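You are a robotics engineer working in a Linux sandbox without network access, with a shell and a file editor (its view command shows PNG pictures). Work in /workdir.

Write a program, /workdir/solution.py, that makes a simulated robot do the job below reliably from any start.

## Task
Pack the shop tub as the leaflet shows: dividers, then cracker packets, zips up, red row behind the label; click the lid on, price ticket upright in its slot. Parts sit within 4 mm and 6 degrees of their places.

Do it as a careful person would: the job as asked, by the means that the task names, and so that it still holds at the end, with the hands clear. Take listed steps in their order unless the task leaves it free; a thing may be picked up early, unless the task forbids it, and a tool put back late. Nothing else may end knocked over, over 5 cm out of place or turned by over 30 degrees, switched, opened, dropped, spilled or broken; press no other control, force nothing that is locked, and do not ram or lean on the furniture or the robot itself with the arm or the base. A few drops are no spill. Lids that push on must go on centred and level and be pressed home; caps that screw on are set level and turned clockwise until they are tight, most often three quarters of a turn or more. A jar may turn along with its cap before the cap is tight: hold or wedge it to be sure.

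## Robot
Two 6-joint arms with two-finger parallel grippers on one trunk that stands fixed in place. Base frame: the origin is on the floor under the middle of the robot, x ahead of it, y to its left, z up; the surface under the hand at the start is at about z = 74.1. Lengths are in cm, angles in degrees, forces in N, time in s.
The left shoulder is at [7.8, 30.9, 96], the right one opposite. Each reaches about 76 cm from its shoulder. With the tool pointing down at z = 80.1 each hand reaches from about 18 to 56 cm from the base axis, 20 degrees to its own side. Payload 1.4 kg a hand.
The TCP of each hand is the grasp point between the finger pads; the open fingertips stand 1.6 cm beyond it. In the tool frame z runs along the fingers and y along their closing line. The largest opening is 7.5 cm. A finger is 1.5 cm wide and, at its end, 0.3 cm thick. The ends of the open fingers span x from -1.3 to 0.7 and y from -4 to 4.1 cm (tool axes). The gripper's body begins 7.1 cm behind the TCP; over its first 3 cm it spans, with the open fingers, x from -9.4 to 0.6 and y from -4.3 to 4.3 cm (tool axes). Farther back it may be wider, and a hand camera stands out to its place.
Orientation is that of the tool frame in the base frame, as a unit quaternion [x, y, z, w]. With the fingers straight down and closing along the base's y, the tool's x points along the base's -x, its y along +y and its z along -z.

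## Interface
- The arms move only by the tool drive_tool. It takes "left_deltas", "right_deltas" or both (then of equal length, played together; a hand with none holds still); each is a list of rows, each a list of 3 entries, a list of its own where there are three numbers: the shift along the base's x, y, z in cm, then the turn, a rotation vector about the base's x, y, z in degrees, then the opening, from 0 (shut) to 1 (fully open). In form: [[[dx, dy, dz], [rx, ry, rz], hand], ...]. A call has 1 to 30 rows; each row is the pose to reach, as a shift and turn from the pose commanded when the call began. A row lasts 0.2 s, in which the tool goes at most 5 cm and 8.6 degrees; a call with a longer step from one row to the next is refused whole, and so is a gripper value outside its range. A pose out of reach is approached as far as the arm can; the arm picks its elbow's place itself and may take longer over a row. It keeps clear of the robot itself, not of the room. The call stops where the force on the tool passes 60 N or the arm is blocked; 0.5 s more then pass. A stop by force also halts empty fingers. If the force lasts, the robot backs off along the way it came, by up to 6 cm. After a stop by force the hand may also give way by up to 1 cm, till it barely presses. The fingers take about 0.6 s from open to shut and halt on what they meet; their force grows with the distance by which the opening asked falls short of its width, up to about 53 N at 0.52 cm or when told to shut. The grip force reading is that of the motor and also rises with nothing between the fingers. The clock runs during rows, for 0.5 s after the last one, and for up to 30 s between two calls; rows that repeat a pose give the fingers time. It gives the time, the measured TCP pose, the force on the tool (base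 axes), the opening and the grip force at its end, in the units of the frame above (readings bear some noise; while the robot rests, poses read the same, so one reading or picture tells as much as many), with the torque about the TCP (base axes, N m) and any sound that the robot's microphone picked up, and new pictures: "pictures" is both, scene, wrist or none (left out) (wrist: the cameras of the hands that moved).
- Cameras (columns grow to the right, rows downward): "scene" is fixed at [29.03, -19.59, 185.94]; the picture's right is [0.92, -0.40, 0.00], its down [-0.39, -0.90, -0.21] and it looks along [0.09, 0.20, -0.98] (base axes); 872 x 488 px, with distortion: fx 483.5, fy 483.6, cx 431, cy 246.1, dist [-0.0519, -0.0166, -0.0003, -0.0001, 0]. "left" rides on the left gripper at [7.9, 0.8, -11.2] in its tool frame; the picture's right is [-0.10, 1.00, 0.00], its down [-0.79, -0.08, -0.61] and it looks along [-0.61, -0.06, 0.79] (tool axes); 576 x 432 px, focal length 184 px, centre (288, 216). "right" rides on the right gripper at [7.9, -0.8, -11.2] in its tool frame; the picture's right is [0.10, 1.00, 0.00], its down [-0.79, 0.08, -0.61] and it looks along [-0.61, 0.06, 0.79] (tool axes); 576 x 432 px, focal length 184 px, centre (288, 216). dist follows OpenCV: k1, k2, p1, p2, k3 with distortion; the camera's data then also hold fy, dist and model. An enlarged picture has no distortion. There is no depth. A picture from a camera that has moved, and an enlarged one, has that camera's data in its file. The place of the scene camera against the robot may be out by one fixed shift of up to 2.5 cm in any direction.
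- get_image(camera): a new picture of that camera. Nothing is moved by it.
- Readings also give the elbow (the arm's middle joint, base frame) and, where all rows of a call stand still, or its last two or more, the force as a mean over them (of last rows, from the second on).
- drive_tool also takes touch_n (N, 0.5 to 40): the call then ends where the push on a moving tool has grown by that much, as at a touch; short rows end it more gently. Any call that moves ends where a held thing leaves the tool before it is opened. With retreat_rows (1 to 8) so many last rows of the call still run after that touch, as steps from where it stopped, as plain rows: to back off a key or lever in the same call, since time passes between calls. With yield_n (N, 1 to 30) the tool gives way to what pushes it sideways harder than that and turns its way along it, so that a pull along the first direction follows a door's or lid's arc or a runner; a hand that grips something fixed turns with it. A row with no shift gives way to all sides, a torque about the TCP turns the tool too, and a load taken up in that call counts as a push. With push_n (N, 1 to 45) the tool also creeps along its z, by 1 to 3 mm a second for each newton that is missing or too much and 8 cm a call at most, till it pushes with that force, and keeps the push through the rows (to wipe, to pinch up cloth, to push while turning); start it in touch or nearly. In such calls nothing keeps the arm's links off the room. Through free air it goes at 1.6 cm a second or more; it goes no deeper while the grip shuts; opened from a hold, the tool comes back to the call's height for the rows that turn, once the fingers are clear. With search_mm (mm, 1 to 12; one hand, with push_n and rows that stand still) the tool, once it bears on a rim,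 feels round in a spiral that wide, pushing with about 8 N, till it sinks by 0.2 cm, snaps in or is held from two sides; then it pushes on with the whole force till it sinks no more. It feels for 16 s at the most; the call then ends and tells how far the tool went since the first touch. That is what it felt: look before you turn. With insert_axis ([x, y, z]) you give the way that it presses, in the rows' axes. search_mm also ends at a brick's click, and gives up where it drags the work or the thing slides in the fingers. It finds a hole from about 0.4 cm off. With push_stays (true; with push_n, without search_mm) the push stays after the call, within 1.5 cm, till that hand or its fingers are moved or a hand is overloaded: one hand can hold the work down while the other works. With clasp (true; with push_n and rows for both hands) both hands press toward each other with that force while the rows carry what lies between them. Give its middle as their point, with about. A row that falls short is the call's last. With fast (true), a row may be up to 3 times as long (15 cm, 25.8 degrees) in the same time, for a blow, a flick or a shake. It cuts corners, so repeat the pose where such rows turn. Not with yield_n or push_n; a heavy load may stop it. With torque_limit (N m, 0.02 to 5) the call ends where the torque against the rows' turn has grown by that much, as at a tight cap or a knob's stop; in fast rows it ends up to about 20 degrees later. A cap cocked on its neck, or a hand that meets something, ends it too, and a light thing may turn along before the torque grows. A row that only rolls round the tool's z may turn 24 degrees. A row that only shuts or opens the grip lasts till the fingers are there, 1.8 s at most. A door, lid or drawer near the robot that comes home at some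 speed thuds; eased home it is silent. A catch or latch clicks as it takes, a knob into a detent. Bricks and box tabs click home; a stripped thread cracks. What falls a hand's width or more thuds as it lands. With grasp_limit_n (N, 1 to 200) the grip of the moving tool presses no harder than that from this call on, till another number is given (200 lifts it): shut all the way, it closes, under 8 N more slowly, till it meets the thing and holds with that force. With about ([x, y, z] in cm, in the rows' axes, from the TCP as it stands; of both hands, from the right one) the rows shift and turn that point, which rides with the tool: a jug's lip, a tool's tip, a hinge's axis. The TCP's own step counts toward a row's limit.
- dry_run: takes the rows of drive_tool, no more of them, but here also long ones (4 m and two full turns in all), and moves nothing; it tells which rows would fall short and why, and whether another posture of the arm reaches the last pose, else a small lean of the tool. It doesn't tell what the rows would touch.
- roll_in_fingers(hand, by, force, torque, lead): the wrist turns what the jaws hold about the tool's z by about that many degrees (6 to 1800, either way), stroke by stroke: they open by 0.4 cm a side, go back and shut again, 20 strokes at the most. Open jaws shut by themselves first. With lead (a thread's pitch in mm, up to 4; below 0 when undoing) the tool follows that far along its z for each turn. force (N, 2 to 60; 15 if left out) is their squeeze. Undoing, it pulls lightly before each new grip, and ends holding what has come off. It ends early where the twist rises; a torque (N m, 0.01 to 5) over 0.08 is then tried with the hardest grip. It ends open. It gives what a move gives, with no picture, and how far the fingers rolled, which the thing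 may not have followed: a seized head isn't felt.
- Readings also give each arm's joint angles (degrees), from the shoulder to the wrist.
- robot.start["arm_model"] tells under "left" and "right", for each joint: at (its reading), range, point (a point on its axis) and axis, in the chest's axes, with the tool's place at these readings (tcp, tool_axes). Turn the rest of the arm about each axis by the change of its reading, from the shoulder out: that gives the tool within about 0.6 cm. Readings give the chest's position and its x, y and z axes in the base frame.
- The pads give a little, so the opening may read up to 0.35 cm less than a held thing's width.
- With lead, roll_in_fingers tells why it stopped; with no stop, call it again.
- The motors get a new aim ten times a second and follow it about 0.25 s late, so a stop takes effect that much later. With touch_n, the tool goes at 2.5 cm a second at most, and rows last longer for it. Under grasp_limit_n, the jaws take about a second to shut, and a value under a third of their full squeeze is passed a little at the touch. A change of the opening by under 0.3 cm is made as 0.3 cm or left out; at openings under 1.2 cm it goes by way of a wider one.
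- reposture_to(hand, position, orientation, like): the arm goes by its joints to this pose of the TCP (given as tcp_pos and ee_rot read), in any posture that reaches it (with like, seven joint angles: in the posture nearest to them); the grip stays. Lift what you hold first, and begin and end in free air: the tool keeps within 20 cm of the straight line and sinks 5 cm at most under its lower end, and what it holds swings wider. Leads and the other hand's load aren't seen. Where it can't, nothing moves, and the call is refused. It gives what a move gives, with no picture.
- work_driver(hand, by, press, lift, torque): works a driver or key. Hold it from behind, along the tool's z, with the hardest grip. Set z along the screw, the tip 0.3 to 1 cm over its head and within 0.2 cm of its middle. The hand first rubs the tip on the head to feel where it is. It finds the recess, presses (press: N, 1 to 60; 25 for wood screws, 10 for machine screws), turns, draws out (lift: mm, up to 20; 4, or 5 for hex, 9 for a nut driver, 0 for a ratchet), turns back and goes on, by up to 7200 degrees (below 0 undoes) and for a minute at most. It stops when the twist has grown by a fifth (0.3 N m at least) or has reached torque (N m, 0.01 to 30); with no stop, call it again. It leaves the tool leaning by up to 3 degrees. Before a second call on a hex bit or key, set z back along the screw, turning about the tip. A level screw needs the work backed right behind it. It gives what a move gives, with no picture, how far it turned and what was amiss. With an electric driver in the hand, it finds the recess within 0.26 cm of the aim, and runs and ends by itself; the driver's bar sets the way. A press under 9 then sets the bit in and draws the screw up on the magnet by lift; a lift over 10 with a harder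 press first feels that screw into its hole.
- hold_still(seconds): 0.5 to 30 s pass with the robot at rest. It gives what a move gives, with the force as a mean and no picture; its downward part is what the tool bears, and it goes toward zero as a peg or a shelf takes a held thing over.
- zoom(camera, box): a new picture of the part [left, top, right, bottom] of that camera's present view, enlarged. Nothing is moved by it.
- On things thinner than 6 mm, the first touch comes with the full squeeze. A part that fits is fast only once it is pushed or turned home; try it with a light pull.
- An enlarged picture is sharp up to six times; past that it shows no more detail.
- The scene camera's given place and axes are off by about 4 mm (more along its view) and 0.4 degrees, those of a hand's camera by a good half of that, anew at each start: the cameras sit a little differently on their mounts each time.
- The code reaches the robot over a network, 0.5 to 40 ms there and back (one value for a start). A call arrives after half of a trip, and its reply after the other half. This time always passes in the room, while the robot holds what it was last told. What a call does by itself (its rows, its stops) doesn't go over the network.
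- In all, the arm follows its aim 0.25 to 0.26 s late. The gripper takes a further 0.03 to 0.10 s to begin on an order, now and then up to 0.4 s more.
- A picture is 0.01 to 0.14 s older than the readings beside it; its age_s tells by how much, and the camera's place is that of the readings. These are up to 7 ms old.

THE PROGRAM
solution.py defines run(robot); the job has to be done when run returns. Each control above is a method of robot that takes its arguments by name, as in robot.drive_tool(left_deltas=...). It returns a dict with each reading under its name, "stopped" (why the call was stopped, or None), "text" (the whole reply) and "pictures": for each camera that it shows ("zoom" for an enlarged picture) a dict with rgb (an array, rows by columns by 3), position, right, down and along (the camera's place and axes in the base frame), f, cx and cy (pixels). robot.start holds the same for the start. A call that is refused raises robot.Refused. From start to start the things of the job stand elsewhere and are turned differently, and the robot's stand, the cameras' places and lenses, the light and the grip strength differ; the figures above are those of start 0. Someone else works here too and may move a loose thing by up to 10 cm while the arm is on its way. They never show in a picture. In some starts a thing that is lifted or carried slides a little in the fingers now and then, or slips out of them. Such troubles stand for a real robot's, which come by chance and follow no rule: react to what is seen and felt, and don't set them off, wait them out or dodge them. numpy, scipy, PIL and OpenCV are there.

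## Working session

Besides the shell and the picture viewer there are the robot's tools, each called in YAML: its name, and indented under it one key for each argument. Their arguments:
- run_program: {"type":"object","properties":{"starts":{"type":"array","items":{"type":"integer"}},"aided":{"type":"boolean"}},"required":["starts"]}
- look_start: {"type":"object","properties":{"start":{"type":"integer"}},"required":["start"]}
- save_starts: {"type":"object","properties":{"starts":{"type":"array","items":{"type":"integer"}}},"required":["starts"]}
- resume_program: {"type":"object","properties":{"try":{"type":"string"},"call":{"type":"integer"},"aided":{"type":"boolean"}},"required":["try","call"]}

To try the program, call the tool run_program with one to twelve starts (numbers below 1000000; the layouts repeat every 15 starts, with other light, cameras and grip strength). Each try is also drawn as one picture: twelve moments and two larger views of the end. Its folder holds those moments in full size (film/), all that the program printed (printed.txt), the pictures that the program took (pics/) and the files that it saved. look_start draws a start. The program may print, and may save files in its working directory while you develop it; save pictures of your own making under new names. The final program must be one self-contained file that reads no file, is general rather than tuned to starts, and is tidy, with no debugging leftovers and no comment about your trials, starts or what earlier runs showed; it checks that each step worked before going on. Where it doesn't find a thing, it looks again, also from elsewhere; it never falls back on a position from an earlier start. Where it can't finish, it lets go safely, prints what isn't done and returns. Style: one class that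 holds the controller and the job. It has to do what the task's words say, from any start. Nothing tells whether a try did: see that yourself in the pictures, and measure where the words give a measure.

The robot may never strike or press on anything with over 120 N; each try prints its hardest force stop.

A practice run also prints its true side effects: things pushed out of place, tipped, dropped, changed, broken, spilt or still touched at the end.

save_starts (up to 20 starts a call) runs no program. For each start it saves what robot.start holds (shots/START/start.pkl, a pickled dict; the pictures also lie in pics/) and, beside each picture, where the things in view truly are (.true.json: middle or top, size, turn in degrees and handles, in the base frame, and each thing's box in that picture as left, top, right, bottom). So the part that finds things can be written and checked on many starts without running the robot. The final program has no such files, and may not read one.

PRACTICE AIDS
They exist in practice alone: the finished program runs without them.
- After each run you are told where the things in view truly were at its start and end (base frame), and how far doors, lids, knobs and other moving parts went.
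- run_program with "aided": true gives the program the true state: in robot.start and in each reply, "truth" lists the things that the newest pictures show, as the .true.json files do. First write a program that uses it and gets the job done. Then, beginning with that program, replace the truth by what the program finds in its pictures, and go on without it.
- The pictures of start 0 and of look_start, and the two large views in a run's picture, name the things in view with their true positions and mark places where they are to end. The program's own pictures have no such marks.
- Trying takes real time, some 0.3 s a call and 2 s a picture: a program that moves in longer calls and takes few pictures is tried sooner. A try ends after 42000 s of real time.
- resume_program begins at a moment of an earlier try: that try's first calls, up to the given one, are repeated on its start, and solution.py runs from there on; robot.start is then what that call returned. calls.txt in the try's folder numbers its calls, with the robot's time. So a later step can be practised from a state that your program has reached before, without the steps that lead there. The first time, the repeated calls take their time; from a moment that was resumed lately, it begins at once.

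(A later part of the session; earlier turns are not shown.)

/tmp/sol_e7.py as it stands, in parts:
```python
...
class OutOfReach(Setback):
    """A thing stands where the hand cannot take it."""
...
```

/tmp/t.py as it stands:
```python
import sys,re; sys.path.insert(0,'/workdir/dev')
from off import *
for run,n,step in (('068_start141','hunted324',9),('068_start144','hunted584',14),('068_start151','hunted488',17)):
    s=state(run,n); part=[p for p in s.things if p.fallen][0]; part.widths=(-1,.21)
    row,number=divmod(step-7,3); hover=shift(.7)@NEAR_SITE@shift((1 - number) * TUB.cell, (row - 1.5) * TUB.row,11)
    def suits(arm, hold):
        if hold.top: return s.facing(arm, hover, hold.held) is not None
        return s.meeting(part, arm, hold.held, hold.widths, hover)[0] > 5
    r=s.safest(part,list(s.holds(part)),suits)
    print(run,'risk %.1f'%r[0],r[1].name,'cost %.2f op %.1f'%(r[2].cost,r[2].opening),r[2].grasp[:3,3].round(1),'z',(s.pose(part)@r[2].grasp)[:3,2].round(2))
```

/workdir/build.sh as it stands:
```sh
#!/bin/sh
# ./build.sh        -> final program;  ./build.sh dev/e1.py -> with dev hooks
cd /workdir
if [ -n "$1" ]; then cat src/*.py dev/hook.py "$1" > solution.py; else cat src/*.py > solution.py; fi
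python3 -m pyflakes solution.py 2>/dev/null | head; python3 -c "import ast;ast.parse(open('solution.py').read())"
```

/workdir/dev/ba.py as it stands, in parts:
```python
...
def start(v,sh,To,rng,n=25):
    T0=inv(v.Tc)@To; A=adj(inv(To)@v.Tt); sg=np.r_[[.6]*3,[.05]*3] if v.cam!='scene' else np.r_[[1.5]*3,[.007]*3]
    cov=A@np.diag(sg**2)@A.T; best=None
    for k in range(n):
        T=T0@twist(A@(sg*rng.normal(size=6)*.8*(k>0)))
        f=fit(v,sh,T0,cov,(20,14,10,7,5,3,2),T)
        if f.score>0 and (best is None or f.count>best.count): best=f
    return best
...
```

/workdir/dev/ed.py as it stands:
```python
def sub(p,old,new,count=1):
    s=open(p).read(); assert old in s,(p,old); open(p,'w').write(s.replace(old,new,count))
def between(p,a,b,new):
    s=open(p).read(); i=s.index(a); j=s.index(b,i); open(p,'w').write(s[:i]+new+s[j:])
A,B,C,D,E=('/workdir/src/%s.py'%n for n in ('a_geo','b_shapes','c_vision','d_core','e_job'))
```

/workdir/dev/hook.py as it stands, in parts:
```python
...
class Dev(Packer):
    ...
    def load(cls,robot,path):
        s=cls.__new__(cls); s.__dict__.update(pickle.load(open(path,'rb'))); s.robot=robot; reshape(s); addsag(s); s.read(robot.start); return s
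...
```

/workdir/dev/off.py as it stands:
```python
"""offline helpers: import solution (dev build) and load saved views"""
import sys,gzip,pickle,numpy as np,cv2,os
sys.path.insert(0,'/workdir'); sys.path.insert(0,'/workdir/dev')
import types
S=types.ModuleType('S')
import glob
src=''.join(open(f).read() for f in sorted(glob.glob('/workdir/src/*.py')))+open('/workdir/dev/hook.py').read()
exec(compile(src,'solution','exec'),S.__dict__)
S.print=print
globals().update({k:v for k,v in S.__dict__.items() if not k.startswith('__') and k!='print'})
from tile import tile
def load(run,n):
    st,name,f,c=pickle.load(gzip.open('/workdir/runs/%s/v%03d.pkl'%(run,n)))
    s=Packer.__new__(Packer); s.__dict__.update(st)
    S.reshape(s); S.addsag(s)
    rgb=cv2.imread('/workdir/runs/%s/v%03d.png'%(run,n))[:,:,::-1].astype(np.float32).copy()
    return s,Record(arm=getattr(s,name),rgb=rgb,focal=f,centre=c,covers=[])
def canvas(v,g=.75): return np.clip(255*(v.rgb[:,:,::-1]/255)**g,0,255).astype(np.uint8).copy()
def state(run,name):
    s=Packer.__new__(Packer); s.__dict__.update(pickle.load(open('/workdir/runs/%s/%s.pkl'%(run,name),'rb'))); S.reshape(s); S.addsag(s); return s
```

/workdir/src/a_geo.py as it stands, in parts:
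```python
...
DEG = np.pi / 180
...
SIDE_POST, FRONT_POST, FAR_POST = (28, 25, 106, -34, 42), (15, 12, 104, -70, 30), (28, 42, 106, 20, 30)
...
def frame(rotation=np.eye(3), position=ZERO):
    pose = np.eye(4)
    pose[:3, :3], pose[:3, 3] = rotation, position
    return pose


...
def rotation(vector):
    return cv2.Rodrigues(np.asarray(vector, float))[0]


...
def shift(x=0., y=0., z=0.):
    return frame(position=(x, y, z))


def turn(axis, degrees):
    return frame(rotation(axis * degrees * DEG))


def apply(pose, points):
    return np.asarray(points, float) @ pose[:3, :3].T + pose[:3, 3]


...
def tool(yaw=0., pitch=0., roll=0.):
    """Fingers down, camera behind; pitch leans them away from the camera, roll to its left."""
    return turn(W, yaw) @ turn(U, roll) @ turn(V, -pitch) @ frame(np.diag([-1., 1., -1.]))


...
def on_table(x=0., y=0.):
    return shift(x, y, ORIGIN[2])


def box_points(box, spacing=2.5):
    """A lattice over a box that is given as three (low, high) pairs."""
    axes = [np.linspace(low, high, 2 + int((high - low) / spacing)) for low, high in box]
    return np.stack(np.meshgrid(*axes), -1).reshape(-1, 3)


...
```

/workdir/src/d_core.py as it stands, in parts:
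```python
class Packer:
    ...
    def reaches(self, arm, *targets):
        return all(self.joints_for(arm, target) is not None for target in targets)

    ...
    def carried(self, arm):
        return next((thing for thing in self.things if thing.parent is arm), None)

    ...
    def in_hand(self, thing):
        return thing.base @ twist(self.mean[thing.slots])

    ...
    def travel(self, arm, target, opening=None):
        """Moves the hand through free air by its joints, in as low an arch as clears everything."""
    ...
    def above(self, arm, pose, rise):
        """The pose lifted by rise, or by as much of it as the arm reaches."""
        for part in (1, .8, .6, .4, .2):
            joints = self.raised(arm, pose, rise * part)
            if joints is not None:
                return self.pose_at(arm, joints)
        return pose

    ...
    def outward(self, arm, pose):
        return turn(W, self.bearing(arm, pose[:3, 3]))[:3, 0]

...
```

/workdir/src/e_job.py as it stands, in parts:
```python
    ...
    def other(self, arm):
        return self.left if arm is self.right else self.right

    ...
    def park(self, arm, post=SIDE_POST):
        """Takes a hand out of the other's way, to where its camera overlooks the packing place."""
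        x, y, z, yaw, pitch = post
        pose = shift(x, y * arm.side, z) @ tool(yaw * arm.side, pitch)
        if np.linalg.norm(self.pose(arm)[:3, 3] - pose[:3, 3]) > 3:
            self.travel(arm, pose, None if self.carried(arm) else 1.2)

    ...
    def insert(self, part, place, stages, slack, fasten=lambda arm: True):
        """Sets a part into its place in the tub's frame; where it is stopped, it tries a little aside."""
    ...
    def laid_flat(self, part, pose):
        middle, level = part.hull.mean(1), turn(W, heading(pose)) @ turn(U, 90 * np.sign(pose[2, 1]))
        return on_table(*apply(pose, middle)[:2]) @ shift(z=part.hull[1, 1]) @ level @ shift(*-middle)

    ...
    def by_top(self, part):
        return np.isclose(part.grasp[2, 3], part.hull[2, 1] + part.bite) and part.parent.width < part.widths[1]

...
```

```bash
cd /workdir && python3 - <<'E'
import sys; sys.path.insert(0,'dev')
from ed import *
between(E,"    def set_down(self","        self.park(self.other(arm), FAR_POST)\n        self.travel(arm, self.above(arm, target, 6))",'''    def free_spots(self, arm, part):
        """The poses in which a hand may let go of a part on the table, the upright and roomy ones first."""
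        probes, held = self.probes(arm, arm.width + 1.5), self.in_hand(part)
        axis, body, options = np.abs(held[2, :3]).argmax(), apply(held, box_points(part.hull)), []
        level = frame(Rotation.align_vectors([W], [held[:3, axis] * np.sign(held[2, axis])])[0].as_matrix())
        level = tool(roll=0 if axis == 1 or self.by_top(part) else 35) @ level  # on its edge, it is to tip over
        leans = (0, 20) if part.wrinkled and axis == 1 else (0,)
        for x, y, yaw, lean in product((32, 40, 47, 50, 53), range(-18, 23, 4), range(0, 360, 30), leans):
            across = np.cross(self.outward(arm, shift(x, y)), W)
            hand = frame(rotation(across * lean * DEG)) @ turn(W, yaw) @ level
            pose = on_table(x, y) @ shift(z=-apply(hand, probes)[:, 2].min()) @ hand
            if self.reaches(arm, pose, pose @ shift(z=-5)):
                room = min(self.room(apply(pose, body)).min(), 4) + x / 20 - lean / 10
                options.append((min(self.room(apply(pose, probes)).min(), 1.5), room, pose))
        if not options:
            raise OutOfReach('the %s cannot be set down' % part.name)
        options.sort(key=lambda option: option[:2], reverse=True)
        return [pose for clearance, _, pose in options if clearance == options[0][0]]

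    def set_down(self, arm, *wishes):
        """Lays what a hand holds on a free spot of the table, so that its pose meets the first wish that it can."""
        part = self.carried(arm)
        if part is None:
            return
        spots, held = self.free_spots(arm, part), self.in_hand(part)
        target = next((pose for wish in wishes for pose in spots if wish(self.laid_flat(part, pose @ held))), spots[0])
''')
E
(timeout 570 python3 dev/t.py 0 > /tmp/a.txt 2>&1 & timeout 570 python3 dev/t.py 1 > /tmp/b.txt 2>&1; wait); paste /tmp/a.txt /tmp/b.txt
```

```text
L 0 0    wish 0 [53.  7.] 120.0 6s	L 1 0    wish 0 [53. -5.] 90.0 6s
L 0 1    wish 0 [53. -1.] 88.0 5s	L 1 1    wish 0 [ 32. -19.] -90.0 5s
L 2 0    wish 0 [53. -1.] 88.0 8s	L 3 0    wish 1 [53.  7.] 120.0 10s
L 2 1    wish 0 [50. -3.] -60.0 5s	L 3 1    wish 0 [ 32. -19.] -90.0 5s
L 4 0    wish 0 [53.  7.] 120.0 7s	L 5 0    wish 0 [ 40. -18.] -179.0 16s
L 4 1    wish 0 [ 32. -19.] -90.0 5s	L 5 1    wish 0 [53. -1.] 88.0 9s
L 6 0    wish 0 [ 39. -18.] -180.0 5s	L 7 0    wish 0 [53. 11.] 119.0 6s
L 6 1    wish 0 [ 32. -19.] -90.0 5s	L 7 1    wish 0 [53.  3.] 88.0 5s
L 8 0    wish 0 [53.  7.] 120.0 8s	L 9 0    wish 0 [ 39. -18.] -180.0 7s
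L 8 1    wish 0 [ 32. -19.] -90.0 5s	L 9 1    wish 0 [ 32. -19.] -90.0 6s
L 10 0    wish 0 [53. 11.] 119.0 7s	L 11 0    wish 0 [53.  7.] 120.0 5s
L 10 1    wish 0 [ 32. -19.] -90.0 6s	L 11 1    wish 0 [ 32. -19.] -90.0 5s
L 12 0    wish 0 [53.  7.] 120.0 5s	L 13 0    wish 0 [53. 11.] 119.0 5s
L 12 1    wish 0 [ 32. -19.] -90.0 5s	L 13 1    wish 0 [ 32. -19.] -90.0 5s
L 14 0    wish 0 [ 46. -18.] -150.0 11s	
L 14 1    wish 0 [53. -7.] -90.0 6s	
```

```bash
cd /workdir && sed -i 's/product((32, 40, 47, 50, 53), range(-18, 23, 4)/product((32, 40, 47, 50), range(-18, 23, 4)/' src/e_job.py; (timeout 570 python3 dev/t.py 0 > /tmp/a.txt 2>&1 & timeout 570 python3 dev/t.py 1 > /tmp/b.txt 2>&1; wait); paste /tmp/a.txt /tmp/b.txt; tail -n 6 dev/e8.py; tail -n 3 dev/e6.py
```

```text
L 0 0    wish 0 [40. 18.] -178.0 4s	L 1 0    wish 1 [50. -1.] 88.0 13s
L 0 1    wish 0 [ 32. -19.] -91.0 5s	L 1 1    wish 0 [ 32. -19.] -90.0 4s
L 2 0    wish 0 [ 32. -19.] -91.0 8s	L 3 0    wish 2 [ 31. -18.] -180.0 10s
L 2 1    wish 0 [50. -3.] -60.0 4s	L 3 1    wish 0 [ 32. -19.] -90.0 4s
L 4 0    wish 0 [ 32. -19.] -91.0 6s	L 5 0    wish 0 [ 40. -18.] -179.0 9s
L 4 1    wish 0 [ 32. -19.] -90.0 4s	L 5 1    wish 2 [ 50. -15.] -90.0 10s
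L 6 0    wish 0 [ 39. -18.] -180.0 4s	L 7 0    wish 2 [31. 22.] -179.0 6s
L 6 1    wish 0 [ 32. -19.] -90.0 4s	L 7 1    wish 2 [33. 22.] 1.0 5s
L 8 0    wish 2 [ 49. -14.] 150.0 15s	L 9 0    wish 0 [ 39. -18.] -180.0 5s
L 8 1    wish 0 [ 32. -19.] -90.0 4s	L 9 1    wish 0 [ 32. -19.] -90.0 5s
L 10 0    wish 2 [ 50. -11.] -90.0 15s	L 11 0    wish 0 [ 32. -19.] -91.0 5s
L 10 1    wish 0 [ 32. -19.] -90.0 4s	L 11 1    wish 0 [ 32. -19.] -90.0 4s
L 12 0    wish 0 [ 32. -19.] -91.0 5s	L 13 0    wish 0 [ 32. -19.] -91.0 4s
L 12 1    wish 0 [ 32. -19.] -90.0 4s	L 13 1    wish 0 [ 32. -19.] -90.0 4s
L 14 0    wish 0 [ 46. -18.] -150.0 7s	
L 14 1    wish 0 [ 32. -19.] -90.0 5s	
    print(*a)
    if not a[0].startswith(('SLIP','SETB')): _print(*a)
def experiment(robot):
    if robot.start['time_s']>5:
        s=auto(robot,D3); s.when=None; drops(s,[],s.step,s.step,np.random.default_rng(0))
    else: drops(D3(robot),[(7,8),(9,10),(11,12),(13,14),(15,16),(17,18)],last=18)
    if robot.start['time_s']>5:
        s=auto(robot,D3); s.when=None; drops(s,[],s.step,s.step,np.random.default_rng(0))
    else: drops(D3(robot),[range(7,19)])
```

```bash
cd /workdir && cat > dev/t3.py <<'E'
import pickle,numpy as np,cv2,json,glob
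tiles=[]
for k in (7,12,13,11,3,4,1,10):
    st=pickle.load(open('shots/%d/start.pkl'%(k+30),'rb'))
    p=st['pictures']['scene']
    X,Y=np.meshgrid(np.arange(90,10,-.4),np.arange(60,-50,-.4),indexing='ij')
    P=np.stack([X,Y,np.full_like(X,74)],-1)-np.array(p['position'])
    z=P@np.array(p['along']); u=P@np.array(p['right'])/z; v=P@np.array(p['down'])/z
    d=p.get('dist',[0]*5); r2=u*u+v*v; f=1+d[0]*r2+d[1]*r2*r2
    im=cv2.remap(np.asarray(p['rgb'],np.uint8)[:,:,::-1].copy(),(u*f*p['f']+p['cx']).astype(np.float32),(v*f*p['f']+p['cy']).astype(np.float32),cv2.INTER_LINEAR)
    for x in (26,63): r=int((90-x)/.4); cv2.line(im,(0,r),(324,r),(0,255,0),1)
    cv2.line(im,(150,0),(150,200),(0,255,0),1); cv2.putText(im,'#%d'%k,(2,14),0,.5,(0,255,255))
    tiles.append(im)
cv2.imwrite('/tmp/c.png',np.vstack([np.hstack(tiles[:4]),np.hstack(tiles[4:])]))
E
python3 dev/t3.py
```

```text
(no output)
```

View /tmp/c.png

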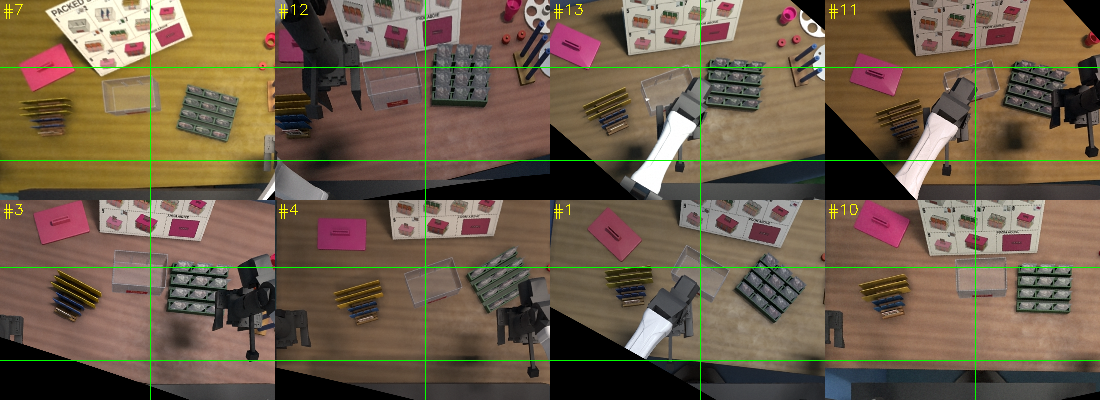

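```bash
cd /workdir && sed -i 's/product((32, 40, 47, 50), range(-18, 23, 4)/product((32, 40, 46, 49, 52), range(-18, 23, 4)/' src/e_job.py; (timeout 400 python3 dev/t.py 0 > /tmp/a.txt 2>&1 & timeout 400 python3 dev/t.py 1 > /tmp/b.txt 2>&1; wait); cat /tmp/a.txt /tmp/b.txt | grep -v "wish 0"; sed -i 's/\[(7,8),(9,10),(11,12),(13,14),(15,16),(17,18)\],last=18/[(7,8,9),(10,11,12),(13,14,15),(18,)]/' dev/e8.py; ./build.sh dev/e8.py; awk 'length>120' src/*.py; rm -rf runs/155_*/pics runs/156_*/pics runs/156_*/v* runs/156_*/o[0-9]* runs/156_*/hunt[0-9]*; du -sh .
```

```text
L 8 0    wish 2 [ 52. -15.] -90.0 17s
L 5 1    wish 2 [ 52. -17.] 120.0 17s
4.4G	.
```

run_program:
  starts: [215,217,219,225,218,222]
  aided: true

```text
start 215: the program ran to its end; ended at 1455 s after 631 calls; force stops 0; side effects: none; picture: runs/158_start215/film.png
truly, at the start (base frame, cm): shop tub middle [56.7, -12.3, 79.4], turned -128.0 degrees; red cracker packet middle [40.5, -39.0, 79.4], turned -72.0 degrees; red cracker packet middle [47.8, -29.2, 79.4], turned -72.0 degrees; red cracker packet middle [37.9, -47.2, 79.4], turned -72.0 degrees; orange cracker packet middle [33.6, -33.8, 79.4], turned -72.0 degrees; orange cracker packet middle [52.2, -42.7, 79.4], turned -72.0 degrees; orange cracker packet middle [45.3, -37.5, 79.4], turned -72.0 degrees; green cracker packet middle [43.1, -30.7, 79.4], turned -72.0 degrees; green cracker packet middle [35.8, -40.5, 79.4], turned -72.0 degrees; green cracker packet middle [47.4, -44.2, 79.4], turned -72.0 degrees; white cracker packet middle [50.0, -35.9, 79.4], turned -72.0 degrees; white cracker packet middle [38.4, -32.2, 79.4], turned -72.0 degrees; white cracker packet middle [42.7, -45.7,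 79.4], turned -72.0 degrees; short divider middle [46.0, 25.1, 77.7], turned -128.0 degrees; short divider middle [48.1, 23.5, 77.7], turned -128.0 degrees; long divider middle [50.1, 21.9, 77.7], turned -128.0 degrees
truly, at the end (base frame, cm): shop tub middle [38.3, -3.1, 79.4], turned -90.0 degrees; red cracker packet middle [40.5, -38.9, 79.4], turned -72.0 degrees; red cracker packet middle [47.8, -29.2, 79.4], turned -72.0 degrees; red cracker packet middle [36.6, -35.7, 80.0], turned -162.0 degrees; orange cracker packet middle [33.6, -33.7, 79.4], turned -73.0 degrees; orange cracker packet middle [52.2, -42.7, 79.4], turned -72.0 degrees; orange cracker packet middle [45.3, -37.5, 79.4], turned -72.0 degrees; green cracker packet middle [43.1, -30.7, 79.4], turned -72.0 degrees; green cracker packet middle [35.9, -40.5, 79.4], turned -72.0 degrees; green cracker packet middle [47.4, -44.2, 79.4], turned -72.0 degrees; white cracker packet middle [50.0, -35.9, 79.4], turned -72.0 degrees; white cracker packet middle [38.4, -32.2, 79.4], turned -72.0 degrees; white cracker packet middle [42.7, -45.7, 79.4], turned -72.0 degrees; short divider middle [38.3, -6.3, 77.5], turned 180.0 degrees; short divider middle [38.2, 0.1, 77.5], turned 180.0 degrees; long divider middle [41.3, -3.2, 77.5], turned 90.0 degrees
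7:1131s FAIL
AUDIT pac12 35.58 y18 t90; div3 0.13 y0 t1;
real 2537 s

start 217: the program ran to its end; ended at 1564 s after 862 calls; force stops 0; side effects: none; picture: runs/158_start217/film.png
truly, at the start (base frame, cm): shop tub middle [51.4, 5.0, 78.2], turned -84.0 degrees; red cracker packet middle [43.1, -22.9, 78.2], turned -105.0 degrees; red cracker packet middle [54.0, -18.8, 78.2], turned -105.0 degrees; red cracker packet middle [36.8, -28.1, 78.2], turned -105.0 degrees; orange cracker packet middle [40.3, -15.1, 78.2], turned -105.0 degrees; orange cracker packet middle [50.6, -31.8, 78.2], turned -105.0 degrees; orange cracker packet middle [47.7, -24.1, 78.2], turned -105.0 degrees; green cracker packet middle [49.5, -17.6, 78.2], turned -105.0 degrees; green cracker packet middle [38.6, -21.6, 78.2], turned -105.0 degrees; green cracker packet middle [46.0, -30.6, 78.2], turned -105.0 degrees; white cracker packet middle [52.3, -25.3, 78.2], turned -105.0 degrees; white cracker packet middle [44.9, -16.4, 78.2], turned -105.0 degrees; white cracker packet middle [41.4, -29.4, 78.2], turned -105.0 degrees; short divider middle [40.0, 38.5, 76.7], turned -85.0 degrees; short divider middle [42.5, 38.7, 76.7], turned -85.0 degrees; long divider middle [44.9, 39.0, 76.7], turned -85.0 degrees
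truly, at the end (base frame, cm): shop tub middle [35.7, 0.8, 78.2], turned -89.0 degrees; red cracker packet middle [31.3, 0.7, 78.1], turned -89.0 degrees; red cracker packet middle [31.3, 6.7, 78.1], turned -89.0 degrees; red cracker packet middle [31.6, -5.3, 78.1], turned -89.0 degrees; orange cracker packet middle [34.3, -5.5, 78.1], turned -89.0 degrees; orange cracker packet middle [34.3, 6.8, 78.1], turned -89.0 degrees; green cracker packet middle [37.3, -5.3, 78.1], turned -89.0 degrees; green cracker packet middle [37.1, 6.9, 78.1], turned -89.0 degrees; white cracker packet middle [39.9, 6.9, 78.1], turned 91.0 degrees; white cracker packet middle [40.1, -5.3, 78.1], turned -89.0 degrees; short divider middle [35.7, -2.2, 76.5], turned 1.0 degrees; short divider middle [35.6, 3.8, 76.5], turned 1.0 degrees; long divider middle [38.5, 0.9, 76.5], turned -89.0 degrees; long divider middle [35.7, 0.8, 76.5], turned -89.0 degrees; long divider middle [32.8, 0.8, 76.5], turned -89.0 degrees; price ticket middle [35.7, 0.9, 86.4], turned -89.0 degrees
8:198s 10:142s 15:190s 18:357s
AUDIT pac9 0.29 y0 t0; div5 0.14 y0 t2; tic1 0.14 y0 t0; lid1 0.08 y0 t0;
real 2759 s

start 219: the program ran to its end; ended at 1880 s after 911 calls; force stops 0; side effects: none; picture: runs/158_start219/film.png
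truly, at the start (base frame, cm): shop tub middle [57.0, -10.2, 78.5], turned -76.0 degrees; red cracker packet middle [47.0, -38.2, 78.5], turned -68.0 degrees; red cracker packet middle [53.6, -28.0, 78.5], turned -68.0 degrees; red cracker packet middle [45.0, -46.7, 78.5], turned -68.0 degrees; orange cracker packet middle [39.7, -33.5, 78.5], turned -68.0 degrees; orange cracker packet middle [58.9, -41.1, 78.5], turned -68.0 degrees; orange cracker packet middle [51.6, -36.4, 78.5], turned -68.0 degrees; green cracker packet middle [49.0, -29.8, 78.5], turned -68.0 degrees; green cracker packet middle [42.4, -40.1, 78.5], turned -68.0 degrees; green cracker packet middle [54.2, -43.0, 78.5], turned -68.0 degrees; white cracker packet middle [56.2, -34.5, 78.5], turned -68.0 degrees; white cracker packet middle [44.3, -31.7, 78.5], turned -68.0 degrees; white cracker packet middle [49.6, -44.8, 78.5], turned -68.0 degrees; short divider middle [50.4, 17.6, 76.8], turned -126.0 degrees; short divider middle [52.5, 16.1, 76.8], turned -126.0 degrees; long divider middle [54.6, 14.6, 76.8], turned -126.0 degrees
truly, at the end (base frame, cm): shop tub middle [31.8, -1.9, 78.5], turned -88.0 degrees; red cracker packet middle [27.5, -2.1, 78.3], turned 92.0 degrees; red cracker packet middle [27.1, 4.3, 78.3], turned -89.0 degrees; red cracker packet middle [27.5, -8.4, 78.3], turned 92.0 degrees; orange cracker packet middle [30.5, -8.2, 78.3], turned 92.0 degrees; orange cracker packet middle [30.1, 4.4, 78.3], turned 91.0 degrees; orange cracker packet middle [30.3, -2.2, 78.3], turned 91.0 degrees; green cracker packet middle [33.3, -1.8, 78.3], turned -89.0 degrees; green cracker packet middle [33.4, -8.3, 78.3], turned 92.0 degrees; green cracker packet middle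 [33.3, 4.3, 78.3], turned 91.0 degrees; white cracker packet middle [36.1, 4.5, 78.3], turned 92.0 degrees; white cracker packet middle [36.6, -8.2, 78.3], turned -88.0 degrees; white cracker packet middle [36.3, -1.8, 78.3], turned 92.0 degrees; short divider middle [31.9, -5.1, 76.6], turned 2.0 degrees; short divider middle [31.8, 1.3, 76.6], turned 2.0 degrees; long divider middle [34.8, -1.8, 76.6], turned -89.0 degrees
7:197s 10:157s 15:240s 18:515s 20:104s FAIL
AUDIT pac12 0.31 y1 t0; div3 0.13 y1 t0;
real 3233 s

start 225: the program ran to its end; ended at 1354 s after 698 calls; force stops 0; side effects: none; picture: runs/158_start225/film.png
truly, at the start (base frame, cm): shop tub middle [52.2, 3.5, 78.8], turned -78.0 degrees; red cracker packet middle [49.8, -26.6, 78.8], turned -62.0 degrees; red cracker packet middle [55.0, -16.4, 78.8], turned -62.0 degrees; red cracker packet middle [48.8, -34.6, 78.8], turned -62.0 degrees; orange cracker packet middle [42.7, -22.9, 78.8], turned -62.0 degrees; orange cracker packet middle [61.1, -28.1, 78.8], turned -62.0 degrees; orange cracker packet middle [53.9, -24.4, 78.8], turned -62.0 degrees; green cracker packet middle [50.9, -18.6, 78.8], turned -62.0 degrees; green cracker packet middle [45.7, -28.7, 78.8], turned -62.0 degrees; green cracker packet middle [57.0, -30.3, 78.8], turned -62.0 degrees; white cracker packet middle [58.0, -22.3, 78.8], turned -62.0 degrees; white cracker packet middle [46.8, -20.8, 78.8], turned -62.0 degrees; white cracker packet middle [52.9, -32.4, 78.8], turned -62.0 degrees; short divider middle [42.7, 33.9, 77.2], turned -127.0 degrees; short divider middle [44.6, 32.5, 77.2], turned -127.0 degrees; long divider middle [46.5, 31.0, 77.2], turned -127.0 degrees
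truly, at the end (base frame, cm): shop tub middle [38.7, -0.9, 78.8], turned -89.0 degrees; red cracker packet middle [34.6, -1.1, 78.6], turned -89.0 degrees; red cracker packet middle [34.4, 4.9, 78.6], turned -89.0 degrees; red cracker packet middle [34.6, -6.9, 78.6], turned 91.0 degrees; orange cracker packet middle [37.4, -6.9, 78.6], turned 91.0 degrees; orange cracker packet middle [37.2, 5.0, 78.6], turned 91.0 degrees; orange cracker packet middle [37.3, -0.9, 78.6], turned -89.0 degrees; green cracker packet middle [50.7, -18.3, 78.8], turned -62.0 degrees; green cracker packet middle [40.3, -6.9, 78.6], turned 91.0 degrees; green cracker packet middle [56.9, -30.3, 78.8], turned -62.0 degrees; white cracker packet middle [58.0, -22.3, 78.8], turned -62.0 degrees; white cracker packet middle [46.7, -20.8, 78.8], turned -63.0 degrees; white cracker packet middle [52.8, -32.5, 78.8], turned -62.0 degrees; short divider middle [38.8, -3.9, 77.0], turned -179.0 degrees; short divider middle [38.7, 2.0, 77.0], turned -179.0 degrees; long divider middle [41.5, -0.9, 77.0], turned 91.0 degrees
9:376s 10:207s 13:203s 14:111s FAIL
AUDIT pac12 30.01 y27 t0; div3 0.12 y0 t0;
real 2244 s

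start 218: the program ran to its end; ended at 2125 s after 988 calls; force stops 0; side effects: none; picture: runs/158_start218/film.png
truly, at the start (base frame, cm): shop tub middle [53.6, -8.3, 78.6], turned -115.0 degrees; red cracker packet middle [47.3, -33.0, 78.6], turned -92.0 degrees; red cracker packet middle [57.4, -26.5, 78.6], turned -92.0 degrees; red cracker packet middle [42.2, -39.7, 78.6], turned -92.0 degrees; orange cracker packet middle [42.8, -25.9, 78.6], turned -92.0 degrees; orange cracker packet middle [56.8, -40.3, 78.6], turned -92.0 degrees; orange cracker packet middle [52.2, -33.2, 78.6], turned -92.0 degrees; green cracker packet middle [52.5, -26.3, 78.6], turned -92.0 degrees; green cracker packet middle [42.5, -32.8, 78.6], turned -92.0 degrees; green cracker packet middle [51.9, -40.1, 78.6], turned -92.0 degrees; white cracker packet middle [57.1, -33.4, 78.6], turned -92.0 degrees; white cracker packet middle [47.6, -26.1, 78.6], turned -92.0 degrees; white cracker packet middle [47.0, -39.9, 78.6], turned -92.0 degrees; short divider middle [55.2, 31.1, 77.0], turned -123.0 degrees; short divider middle [57.3, 29.7, 77.0], turned -123.0 degrees; long divider middle [59.4, 28.3, 77.0], turned -123.0 degrees
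truly, at the end (base frame, cm): shop tub middle [37.3, -0.4, 78.6], turned -89.0 degrees; red cracker packet middle [32.9, -0.5, 78.4], turned -89.0 degrees; red cracker packet middle [32.7, 5.9, 78.4], turned -90.0 degrees; red cracker packet middle [33.0, -6.6, 78.4], turned -89.0 degrees; orange cracker packet middle [35.9, -6.7, 78.4], turned -89.0 degrees; orange cracker packet middle [36.0, 5.7, 78.4], turned 90.0 degrees; orange cracker packet middle [36.0, -0.5, 78.4], turned -89.0 degrees; green cracker packet middle [32.2, -20.8, 74.7], turned 4.0 degrees; green cracker packet middle [38.9, -6.7, 78.4], turned -89.0 degrees; green cracker packet middle [51.9, -40.1, 78.6], turned -93.0 degrees; white cracker packet middle [57.1, -33.4, 78.6], turned -93.0 degrees; white cracker packet middle [47.6, -26.1, 78.6], turned -93.0 degrees; white cracker packet middle [47.0, -39.9, 78.6], turned -93.0 degrees; short divider middle [37.4, -3.6, 76.8], turned -179.0 degrees; short divider middle [37.3, 2.7, 76.8], turned -179.0 degrees; long divider middle [40.2, -0.4, 76.8], turned 90.0 degrees
9:213s 12:164s 14:1232s FAIL
AUDIT pac12 35.49 y4 t90; div3 0.17 y1 t0;
real 3407 s

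start 222: the program ran to its end; ended at 1491 s after 738 calls; force stops 0; side effects: none; picture: runs/158_start222/film.png
truly, at the start (base frame, cm): shop tub middle [52.6, 11.1, 79.6], turned -80.0 degrees; red cracker packet middle [53.4, -13.5, 79.6], turned -93.0 degrees; red cracker packet middle [63.2, -7.2, 79.6], turned -93.0 degrees; red cracker packet middle [48.3, -20.1, 79.6], turned -93.0 degrees; orange cracker packet middle [48.9, -6.6, 79.6], turned -93.0 degrees; orange cracker packet middle [62.6, -20.7, 79.6], turned -93.0 degrees; orange cracker packet middle [58.1, -13.7, 79.6], turned -93.0 degrees; green cracker packet middle [58.4, -7.0, 79.6], turned -93.0 degrees; green cracker packet middle [48.6, -13.3, 79.6], turned -93.0 degrees; green cracker packet middle [57.8, -20.5, 79.6], turned -93.0 degrees; white cracker packet middle [62.9, -14.0, 79.6], turned -93.0 degrees; white cracker packet middle [53.7, -6.8, 79.6], turned -93.0 degrees; white cracker packet middle [53.1, -20.3, 79.6], turned -93.0 degrees; short divider middle [38.2, 49.0, 78.1], turned -87.0 degrees; short divider middle [40.7, 49.1, 78.1], turned -87.0 degrees; long divider middle [43.1, 49.2, 78.1], turned -87.0 degrees
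truly, at the end (base frame, cm): shop tub middle [36.2, -1.0, 79.6], turned -90.0 degrees; red cracker packet middle [53.4, -13.5, 79.6], turned -93.0 degrees; red cracker packet middle [63.2, -7.2, 79.6], turned -93.0 degrees; red cracker packet middle [39.6, -18.4, 75.9], turned -1.0 degrees; orange cracker packet middle [48.9, -6.6, 79.6], turned -93.0 degrees; orange cracker packet middle [62.6, -20.7, 79.6], turned -93.0 degrees; orange cracker packet middle [58.1, -13.7, 79.6], turned -93.0 degrees; green cracker packet middle [58.4, -7.0, 79.6], turned -93.0 degrees; green cracker packet middle [48.6, -13.3, 79.6], turned -93.0 degrees; green cracker packet middle [57.8, -20.5, 79.6], turned -93.0 degrees; white cracker packet middle [62.9, -14.0, 79.6], turned -93.0 degrees; white cracker packet middle [53.7, -6.8, 79.6], turned -93.0 degrees; white cracker packet middle [53.1, -20.3, 79.6], turned -93.0 degrees; short divider middle [36.2, -4.0, 77.9], turned 180.0 degrees; short divider middle [36.2, 2.1, 77.9], turned 180.0 degrees; long divider middle [39.1, -1.0, 77.9], turned 90.0 degrees
7:1177s FAIL
AUDIT pac12 31.88 y3 t90; div3 0.18 y0 t0;
real 2561 s
```

```bash
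cd /workdir; du -sh /workdir; ls; ls runs | tail -20; wc -l src/*
```

```text
7.0G	/workdir
build.sh
dev
final_148.py
final_155.py
final_157.py
pics
runs
shots
solution.py
src
src_bak11
src_bak12
src_bak13
src_bak14
src_bak15
src_bak16
src_bak18
start0
155_start218
155_start219
155_start220
155_start221
155_start222
155_start223
155_start225
155_start226
155_start227
156_start215
156_start219
156_start223
156_start225
157_start215
158_start215
158_start217
158_start218
158_start219
158_start222
158_start225
   145 src/a_geo.py
   174 src/b_shapes.py
   305 src/c_vision.py
   474 src/d_core.py
   973 src/e_job.py
    16 src/z_end.py
  2087 total
```

```bash
cd /workdir; for s in 219 225; do echo "=== $s"; tail -n 40 runs/158_start$s/printed.txt | cut -c1-200; done
```

```text
=== 219
7:197s 10:157s 15:240s 18:515s 20:104s FAIL
AUDIT pac12 0.31 y1 t0; div3 0.13 y1 t0;
real 3233 s
=== 225
9:376s 10:207s 13:203s 14:111s FAIL
AUDIT pac12 30.01 y27 t0; div3 0.12 y0 t0;
real 2244 s
```

```bash
cd /workdir; for s in 219 225; do echo "=== $s"; ls runs/158_start$s | head -30; tail -n 50 runs/158_start$s/log.txt | cut -c1-220; done
```

```text
=== 219
calls.txt
fail20.pkl
film
film.png
hunt092.pkl
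hunt100.pkl
hunt150.pkl
hunt158.pkl
hunt211.pkl
hunt219.pkl
hunt275.pkl
hunt283.pkl
hunt301.pkl
hunt309.pkl
hunt327.pkl
hunt335.pkl
hunted245.pkl
hunted396.pkl
hunted557.pkl
hunted728.pkl
hunted802.pkl
hunted880.pkl
log.txt
o001.jpg
o002.jpg
o003.jpg
o004.jpg
o005.jpg
o006.jpg
o007.jpg
    try: return step()
                ~~~~^^
  File "solution.py", line 2006, in close_lid
    self.bring_lid()
    ~~~~~~~~~~~~~~^^
  File "solution.py", line 1442, in bring_lid
    raise Setback('the lid could not be drawn within reach')
<run_path>.Setback: the lid could not be drawn within reach

SETBACK step 20 Setback('the lid could not be drawn within reach')
t1849.5 l [ 56.08  17.92 104.1 ] err [-0.02  0.05  0.19  0.19 -0.23  0.24] w 7.5 g 0.1 F [-1.3  1.5 -0.9]   
  v345 l cand 0.5s [  86.9    16.57   73.47 -110.32] lid ok sc 0.68 n 79 sur 2.2 d [0. 0. 0. 0. 0. 0.] f 530
  v346 l cand 0.5s [  85.75   16.66   73.92 -110.31] lid ok sc 0.66 n 77 sur 0.3 d [0. 0. 0. 0. 0. 0.] f 947
Traceback (most recent call last):
  File "solution.py", line 2181, in logged
    try: return step()
                ~~~~^^
  File "solution.py", line 2006, in close_lid
    self.bring_lid()
    ~~~~~~~~~~~~~~^^
  File "solution.py", line 1442, in bring_lid
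    raise Setback('the lid could not be drawn within reach')
<run_path>.Setback: the lid could not be drawn within reach

SETBACK step 20 Setback('the lid could not be drawn within reach')
SAVED fail20 t 1849.5 call 908
scale 0.0320 0.0011
left off [-0.06  0.41 -0.08 -0.23 -1.04 -1.17] [0.25 0.16 0.26 0.24 0.19 0.27] sag [ 0.12  0.1  -0.45 -0.18 -0.18 -0.02] base [0.63 0.33 0.51] seat [ 0.03 -0.15 -0.45 -0.07 -0.14  0.09] [0.04 0.07 0.06 0.07 0.13 0.14]
right off [-0.7   0.6  -0.29 -0.54 -0.58  3.04] [0.21 0.18 0.27 0.22 0.16 0.26] sag [-0.19  0.03 -0.05 -0.03 -0.12 -0.05] base [0.   0.   0.44] seat [-0.05  0.01 -0.35  0.06  0.02 -0.05] [0.04 0.04 0.04 0.05 0.12 0.14]
tub [ 32.75  -1.64  74.04 -89.16]
rack [  46.83   14.54   74.   -126.54]
tray [ 49.24 -35.57  73.95 -70.88]
lid [  85.75   16.46   74.   -110.42]
  audit red cracker packet [0.05 0.19 0.08] yaw 0.0 tilt 0.0
  audit red cracker packet [0.01 0.02 0.08] yaw -1.0 tilt 0.0
  audit red cracker packet [-0.02 -0.02  0.08] yaw 0.0 tilt 0.0
  audit orange cracker packet [-0.11 -0.02  0.08] yaw 0.0 tilt 0.0
  audit orange cracker packet [0.01 0.02 0.08] yaw -1.0 tilt 0.0
  audit orange cracker packet [ 0.24 -0.01  0.08] yaw -1.0 tilt 0.0
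  audit green cracker packet [-0.05  0.    0.08] yaw -1.0 tilt 0.0
  audit green cracker packet [ 0.08 -0.12  0.08] yaw 0.0 tilt 0.0
  audit green cracker packet [0.22 0.21 0.08] yaw -1.0 tilt 0.0
  audit white cracker packet [0.12 0.02 0.08] yaw 0.0 tilt 0.0
  audit white cracker packet [0.09 0.07 0.08] yaw 0.0 tilt 0.0
  audit white cracker packet [ 0.06 -0.    0.08] yaw 0.0 tilt 0.0
  audit short divider [ 0.08 -0.01  0.01] yaw 0.0 tilt 0.0
  audit short divider [-0.08  0.11  0.01] yaw 0.0 tilt 0.0
  audit long divider [ 0.   -0.    0.01] yaw -1.0 tilt 0.0
AUDIT pac12 0.31 y1 t0; div3 0.13 y1 t0;
real 3233 s
=== 225
calls.txt
fail14.pkl
film
film.png
hunt117.pkl
hunt125.pkl
hunt136.pkl
hunt144.pkl
hunt165.pkl
hunt173.pkl
hunt214.pkl
hunt222.pkl
hunt235.pkl
hunt237.pkl
hunt239.pkl
hunt241.pkl
hunted285.pkl
hunted379.pkl
hunted470.pkl
hunted605.pkl
log.txt
o001.jpg
o002.jpg
o003.jpg
o004.jpg
o005.jpg
o006.jpg
o007.jpg
o008.jpg
o010.jpg
# truth err [-133.4    7.3   -0.4] yaw 91.0 tilt 0 [(40.3, -6.9, 78.6, 91.0, 0), (50.7, -18.3, 78.8, -62.0, 0), (56.9, -30.3, 78.8, -62.0, 0)]
Traceback (most recent call last):
  File "solution.py", line 2181, in logged
    try: return step()
                ~~~~^^
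  File "solution.py", line 1990, in set_packet
    self.insert(packet, place, stages, sigmas((.4, .4, .4), (5, 5, 6)))
    ~~~~~~~~~~~^^^^^^^^^^^^^^^^^^^^^^^^^^^^^^^^^^^^^^^^^^^^^^^^^^^^^^^^
  File "solution.py", line 1582, in insert
    if part.fallen and self.recover(part, place, shift(.7) @ NEAR_SITE @ hover, slack):
                       ~~~~~~~~~~~~^^^^^^^^^^^^^^^^^^^^^^^^^^^^^^^^^^^^^^^^^^^^^^^^^^^
  File "solution.py", line 1954, in recover
    self.hunt(part)
    ~~~~~~~~~^^^^^^
  File "solution.py", line 2276, in hunt
    try: Dev.hunt(s,part)
         ~~~~~~~~^^^^^^^^
  File "solution.py", line 2173, in hunt
    Packer.hunt(s,part); s.save('hunted%d'%s.robot.calls)
    ~~~~~~~~~~~^^^^^^^^
  File "solution.py", line 1657, in hunt
    raise Setback('the %s has fallen and was not found' % part.name)
<run_path>.Setback: the green packet has fallen and was not found

SETBACK step 14 Setback('the green packet has fallen and was not found')
SAVED fail14 t 1353.6 call 695
scale -0.0394 0.0012
left off [ 0.68  0.31 -0.63  0.69  0.93  3.75] [0.26 0.23 0.25 0.25 0.23 0.3 ] sag [-0.01  0.28 -0.18 -0.05  0.16  0.09] base [-1.11  0.19 -0.25] seat [ 0.07 -0.26 -0.58  0.12 -0.08 -0.14] [0.04 0.06 0.06 0.08 0.13 0.14]
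right off [ 0.09  0.37 -0.22  3.74  1.78 -1.31] [0.16 0.16 0.23 0.22 0.15 0.24] sag [ 0.11 -0.12  0.3   0.07  0.03  0.18] base [ 0.   0.  -0.2] seat [-0.27 -0.12 -0.65  0.15  0.18  0.17] [0.04 0.05 0.05 0.06 0.13 0.15]
tub [ 37.15  -1.39  74.04 -89.14]
rack [  45.5    31.98   74.01 -127.83]
tray [ 50.64 -26.99  73.97 -62.54]
lid [ 74.28  33.74  74.   -71.  ]
  audit red cracker packet [0.13 0.09 0.06] yaw 0.0 tilt 0.0
  audit red cracker packet [ 0.05 -0.01  0.06] yaw 0.0 tilt 0.0
  audit red cracker packet [ 0.   -0.01  0.06] yaw 0.0 tilt 0.0
  audit orange cracker packet [ 0.05 -0.01  0.06] yaw 0.0 tilt 0.0
  audit orange cracker packet [0.   0.   0.06] yaw 0.0 tilt 0.0
  audit orange cracker packet [-0.03 -0.    0.06] yaw 0.0 tilt 0.0
  audit green cracker packet [12.16 10.72  0.27] yaw 27.0 tilt 0.0
  audit green cracker packet [0.1  0.1  0.06] yaw 0.0 tilt 0.0
  audit green cracker packet [24.76 16.96  0.27] yaw 27.0 tilt 0.0
  audit white cracker packet [16.46 15.34  0.27] yaw 27.0 tilt 0.0
  audit white cracker packet [14.69  3.6   0.27] yaw 26.0 tilt 0.0
  audit white cracker packet [26.98  9.74  0.27] yaw 27.0 tilt 0.0
  audit short divider [ 0.1   0.05 -0.02] yaw 0.0 tilt 0.0
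  audit short divider [ 0.    0.05 -0.02] yaw 0.0 tilt 0.0
  audit long divider [ 0.05  0.   -0.02] yaw 0.0 tilt 0.0
AUDIT pac12 30.01 y27 t0; div3 0.12 y0 t0;
real 2244 s
```

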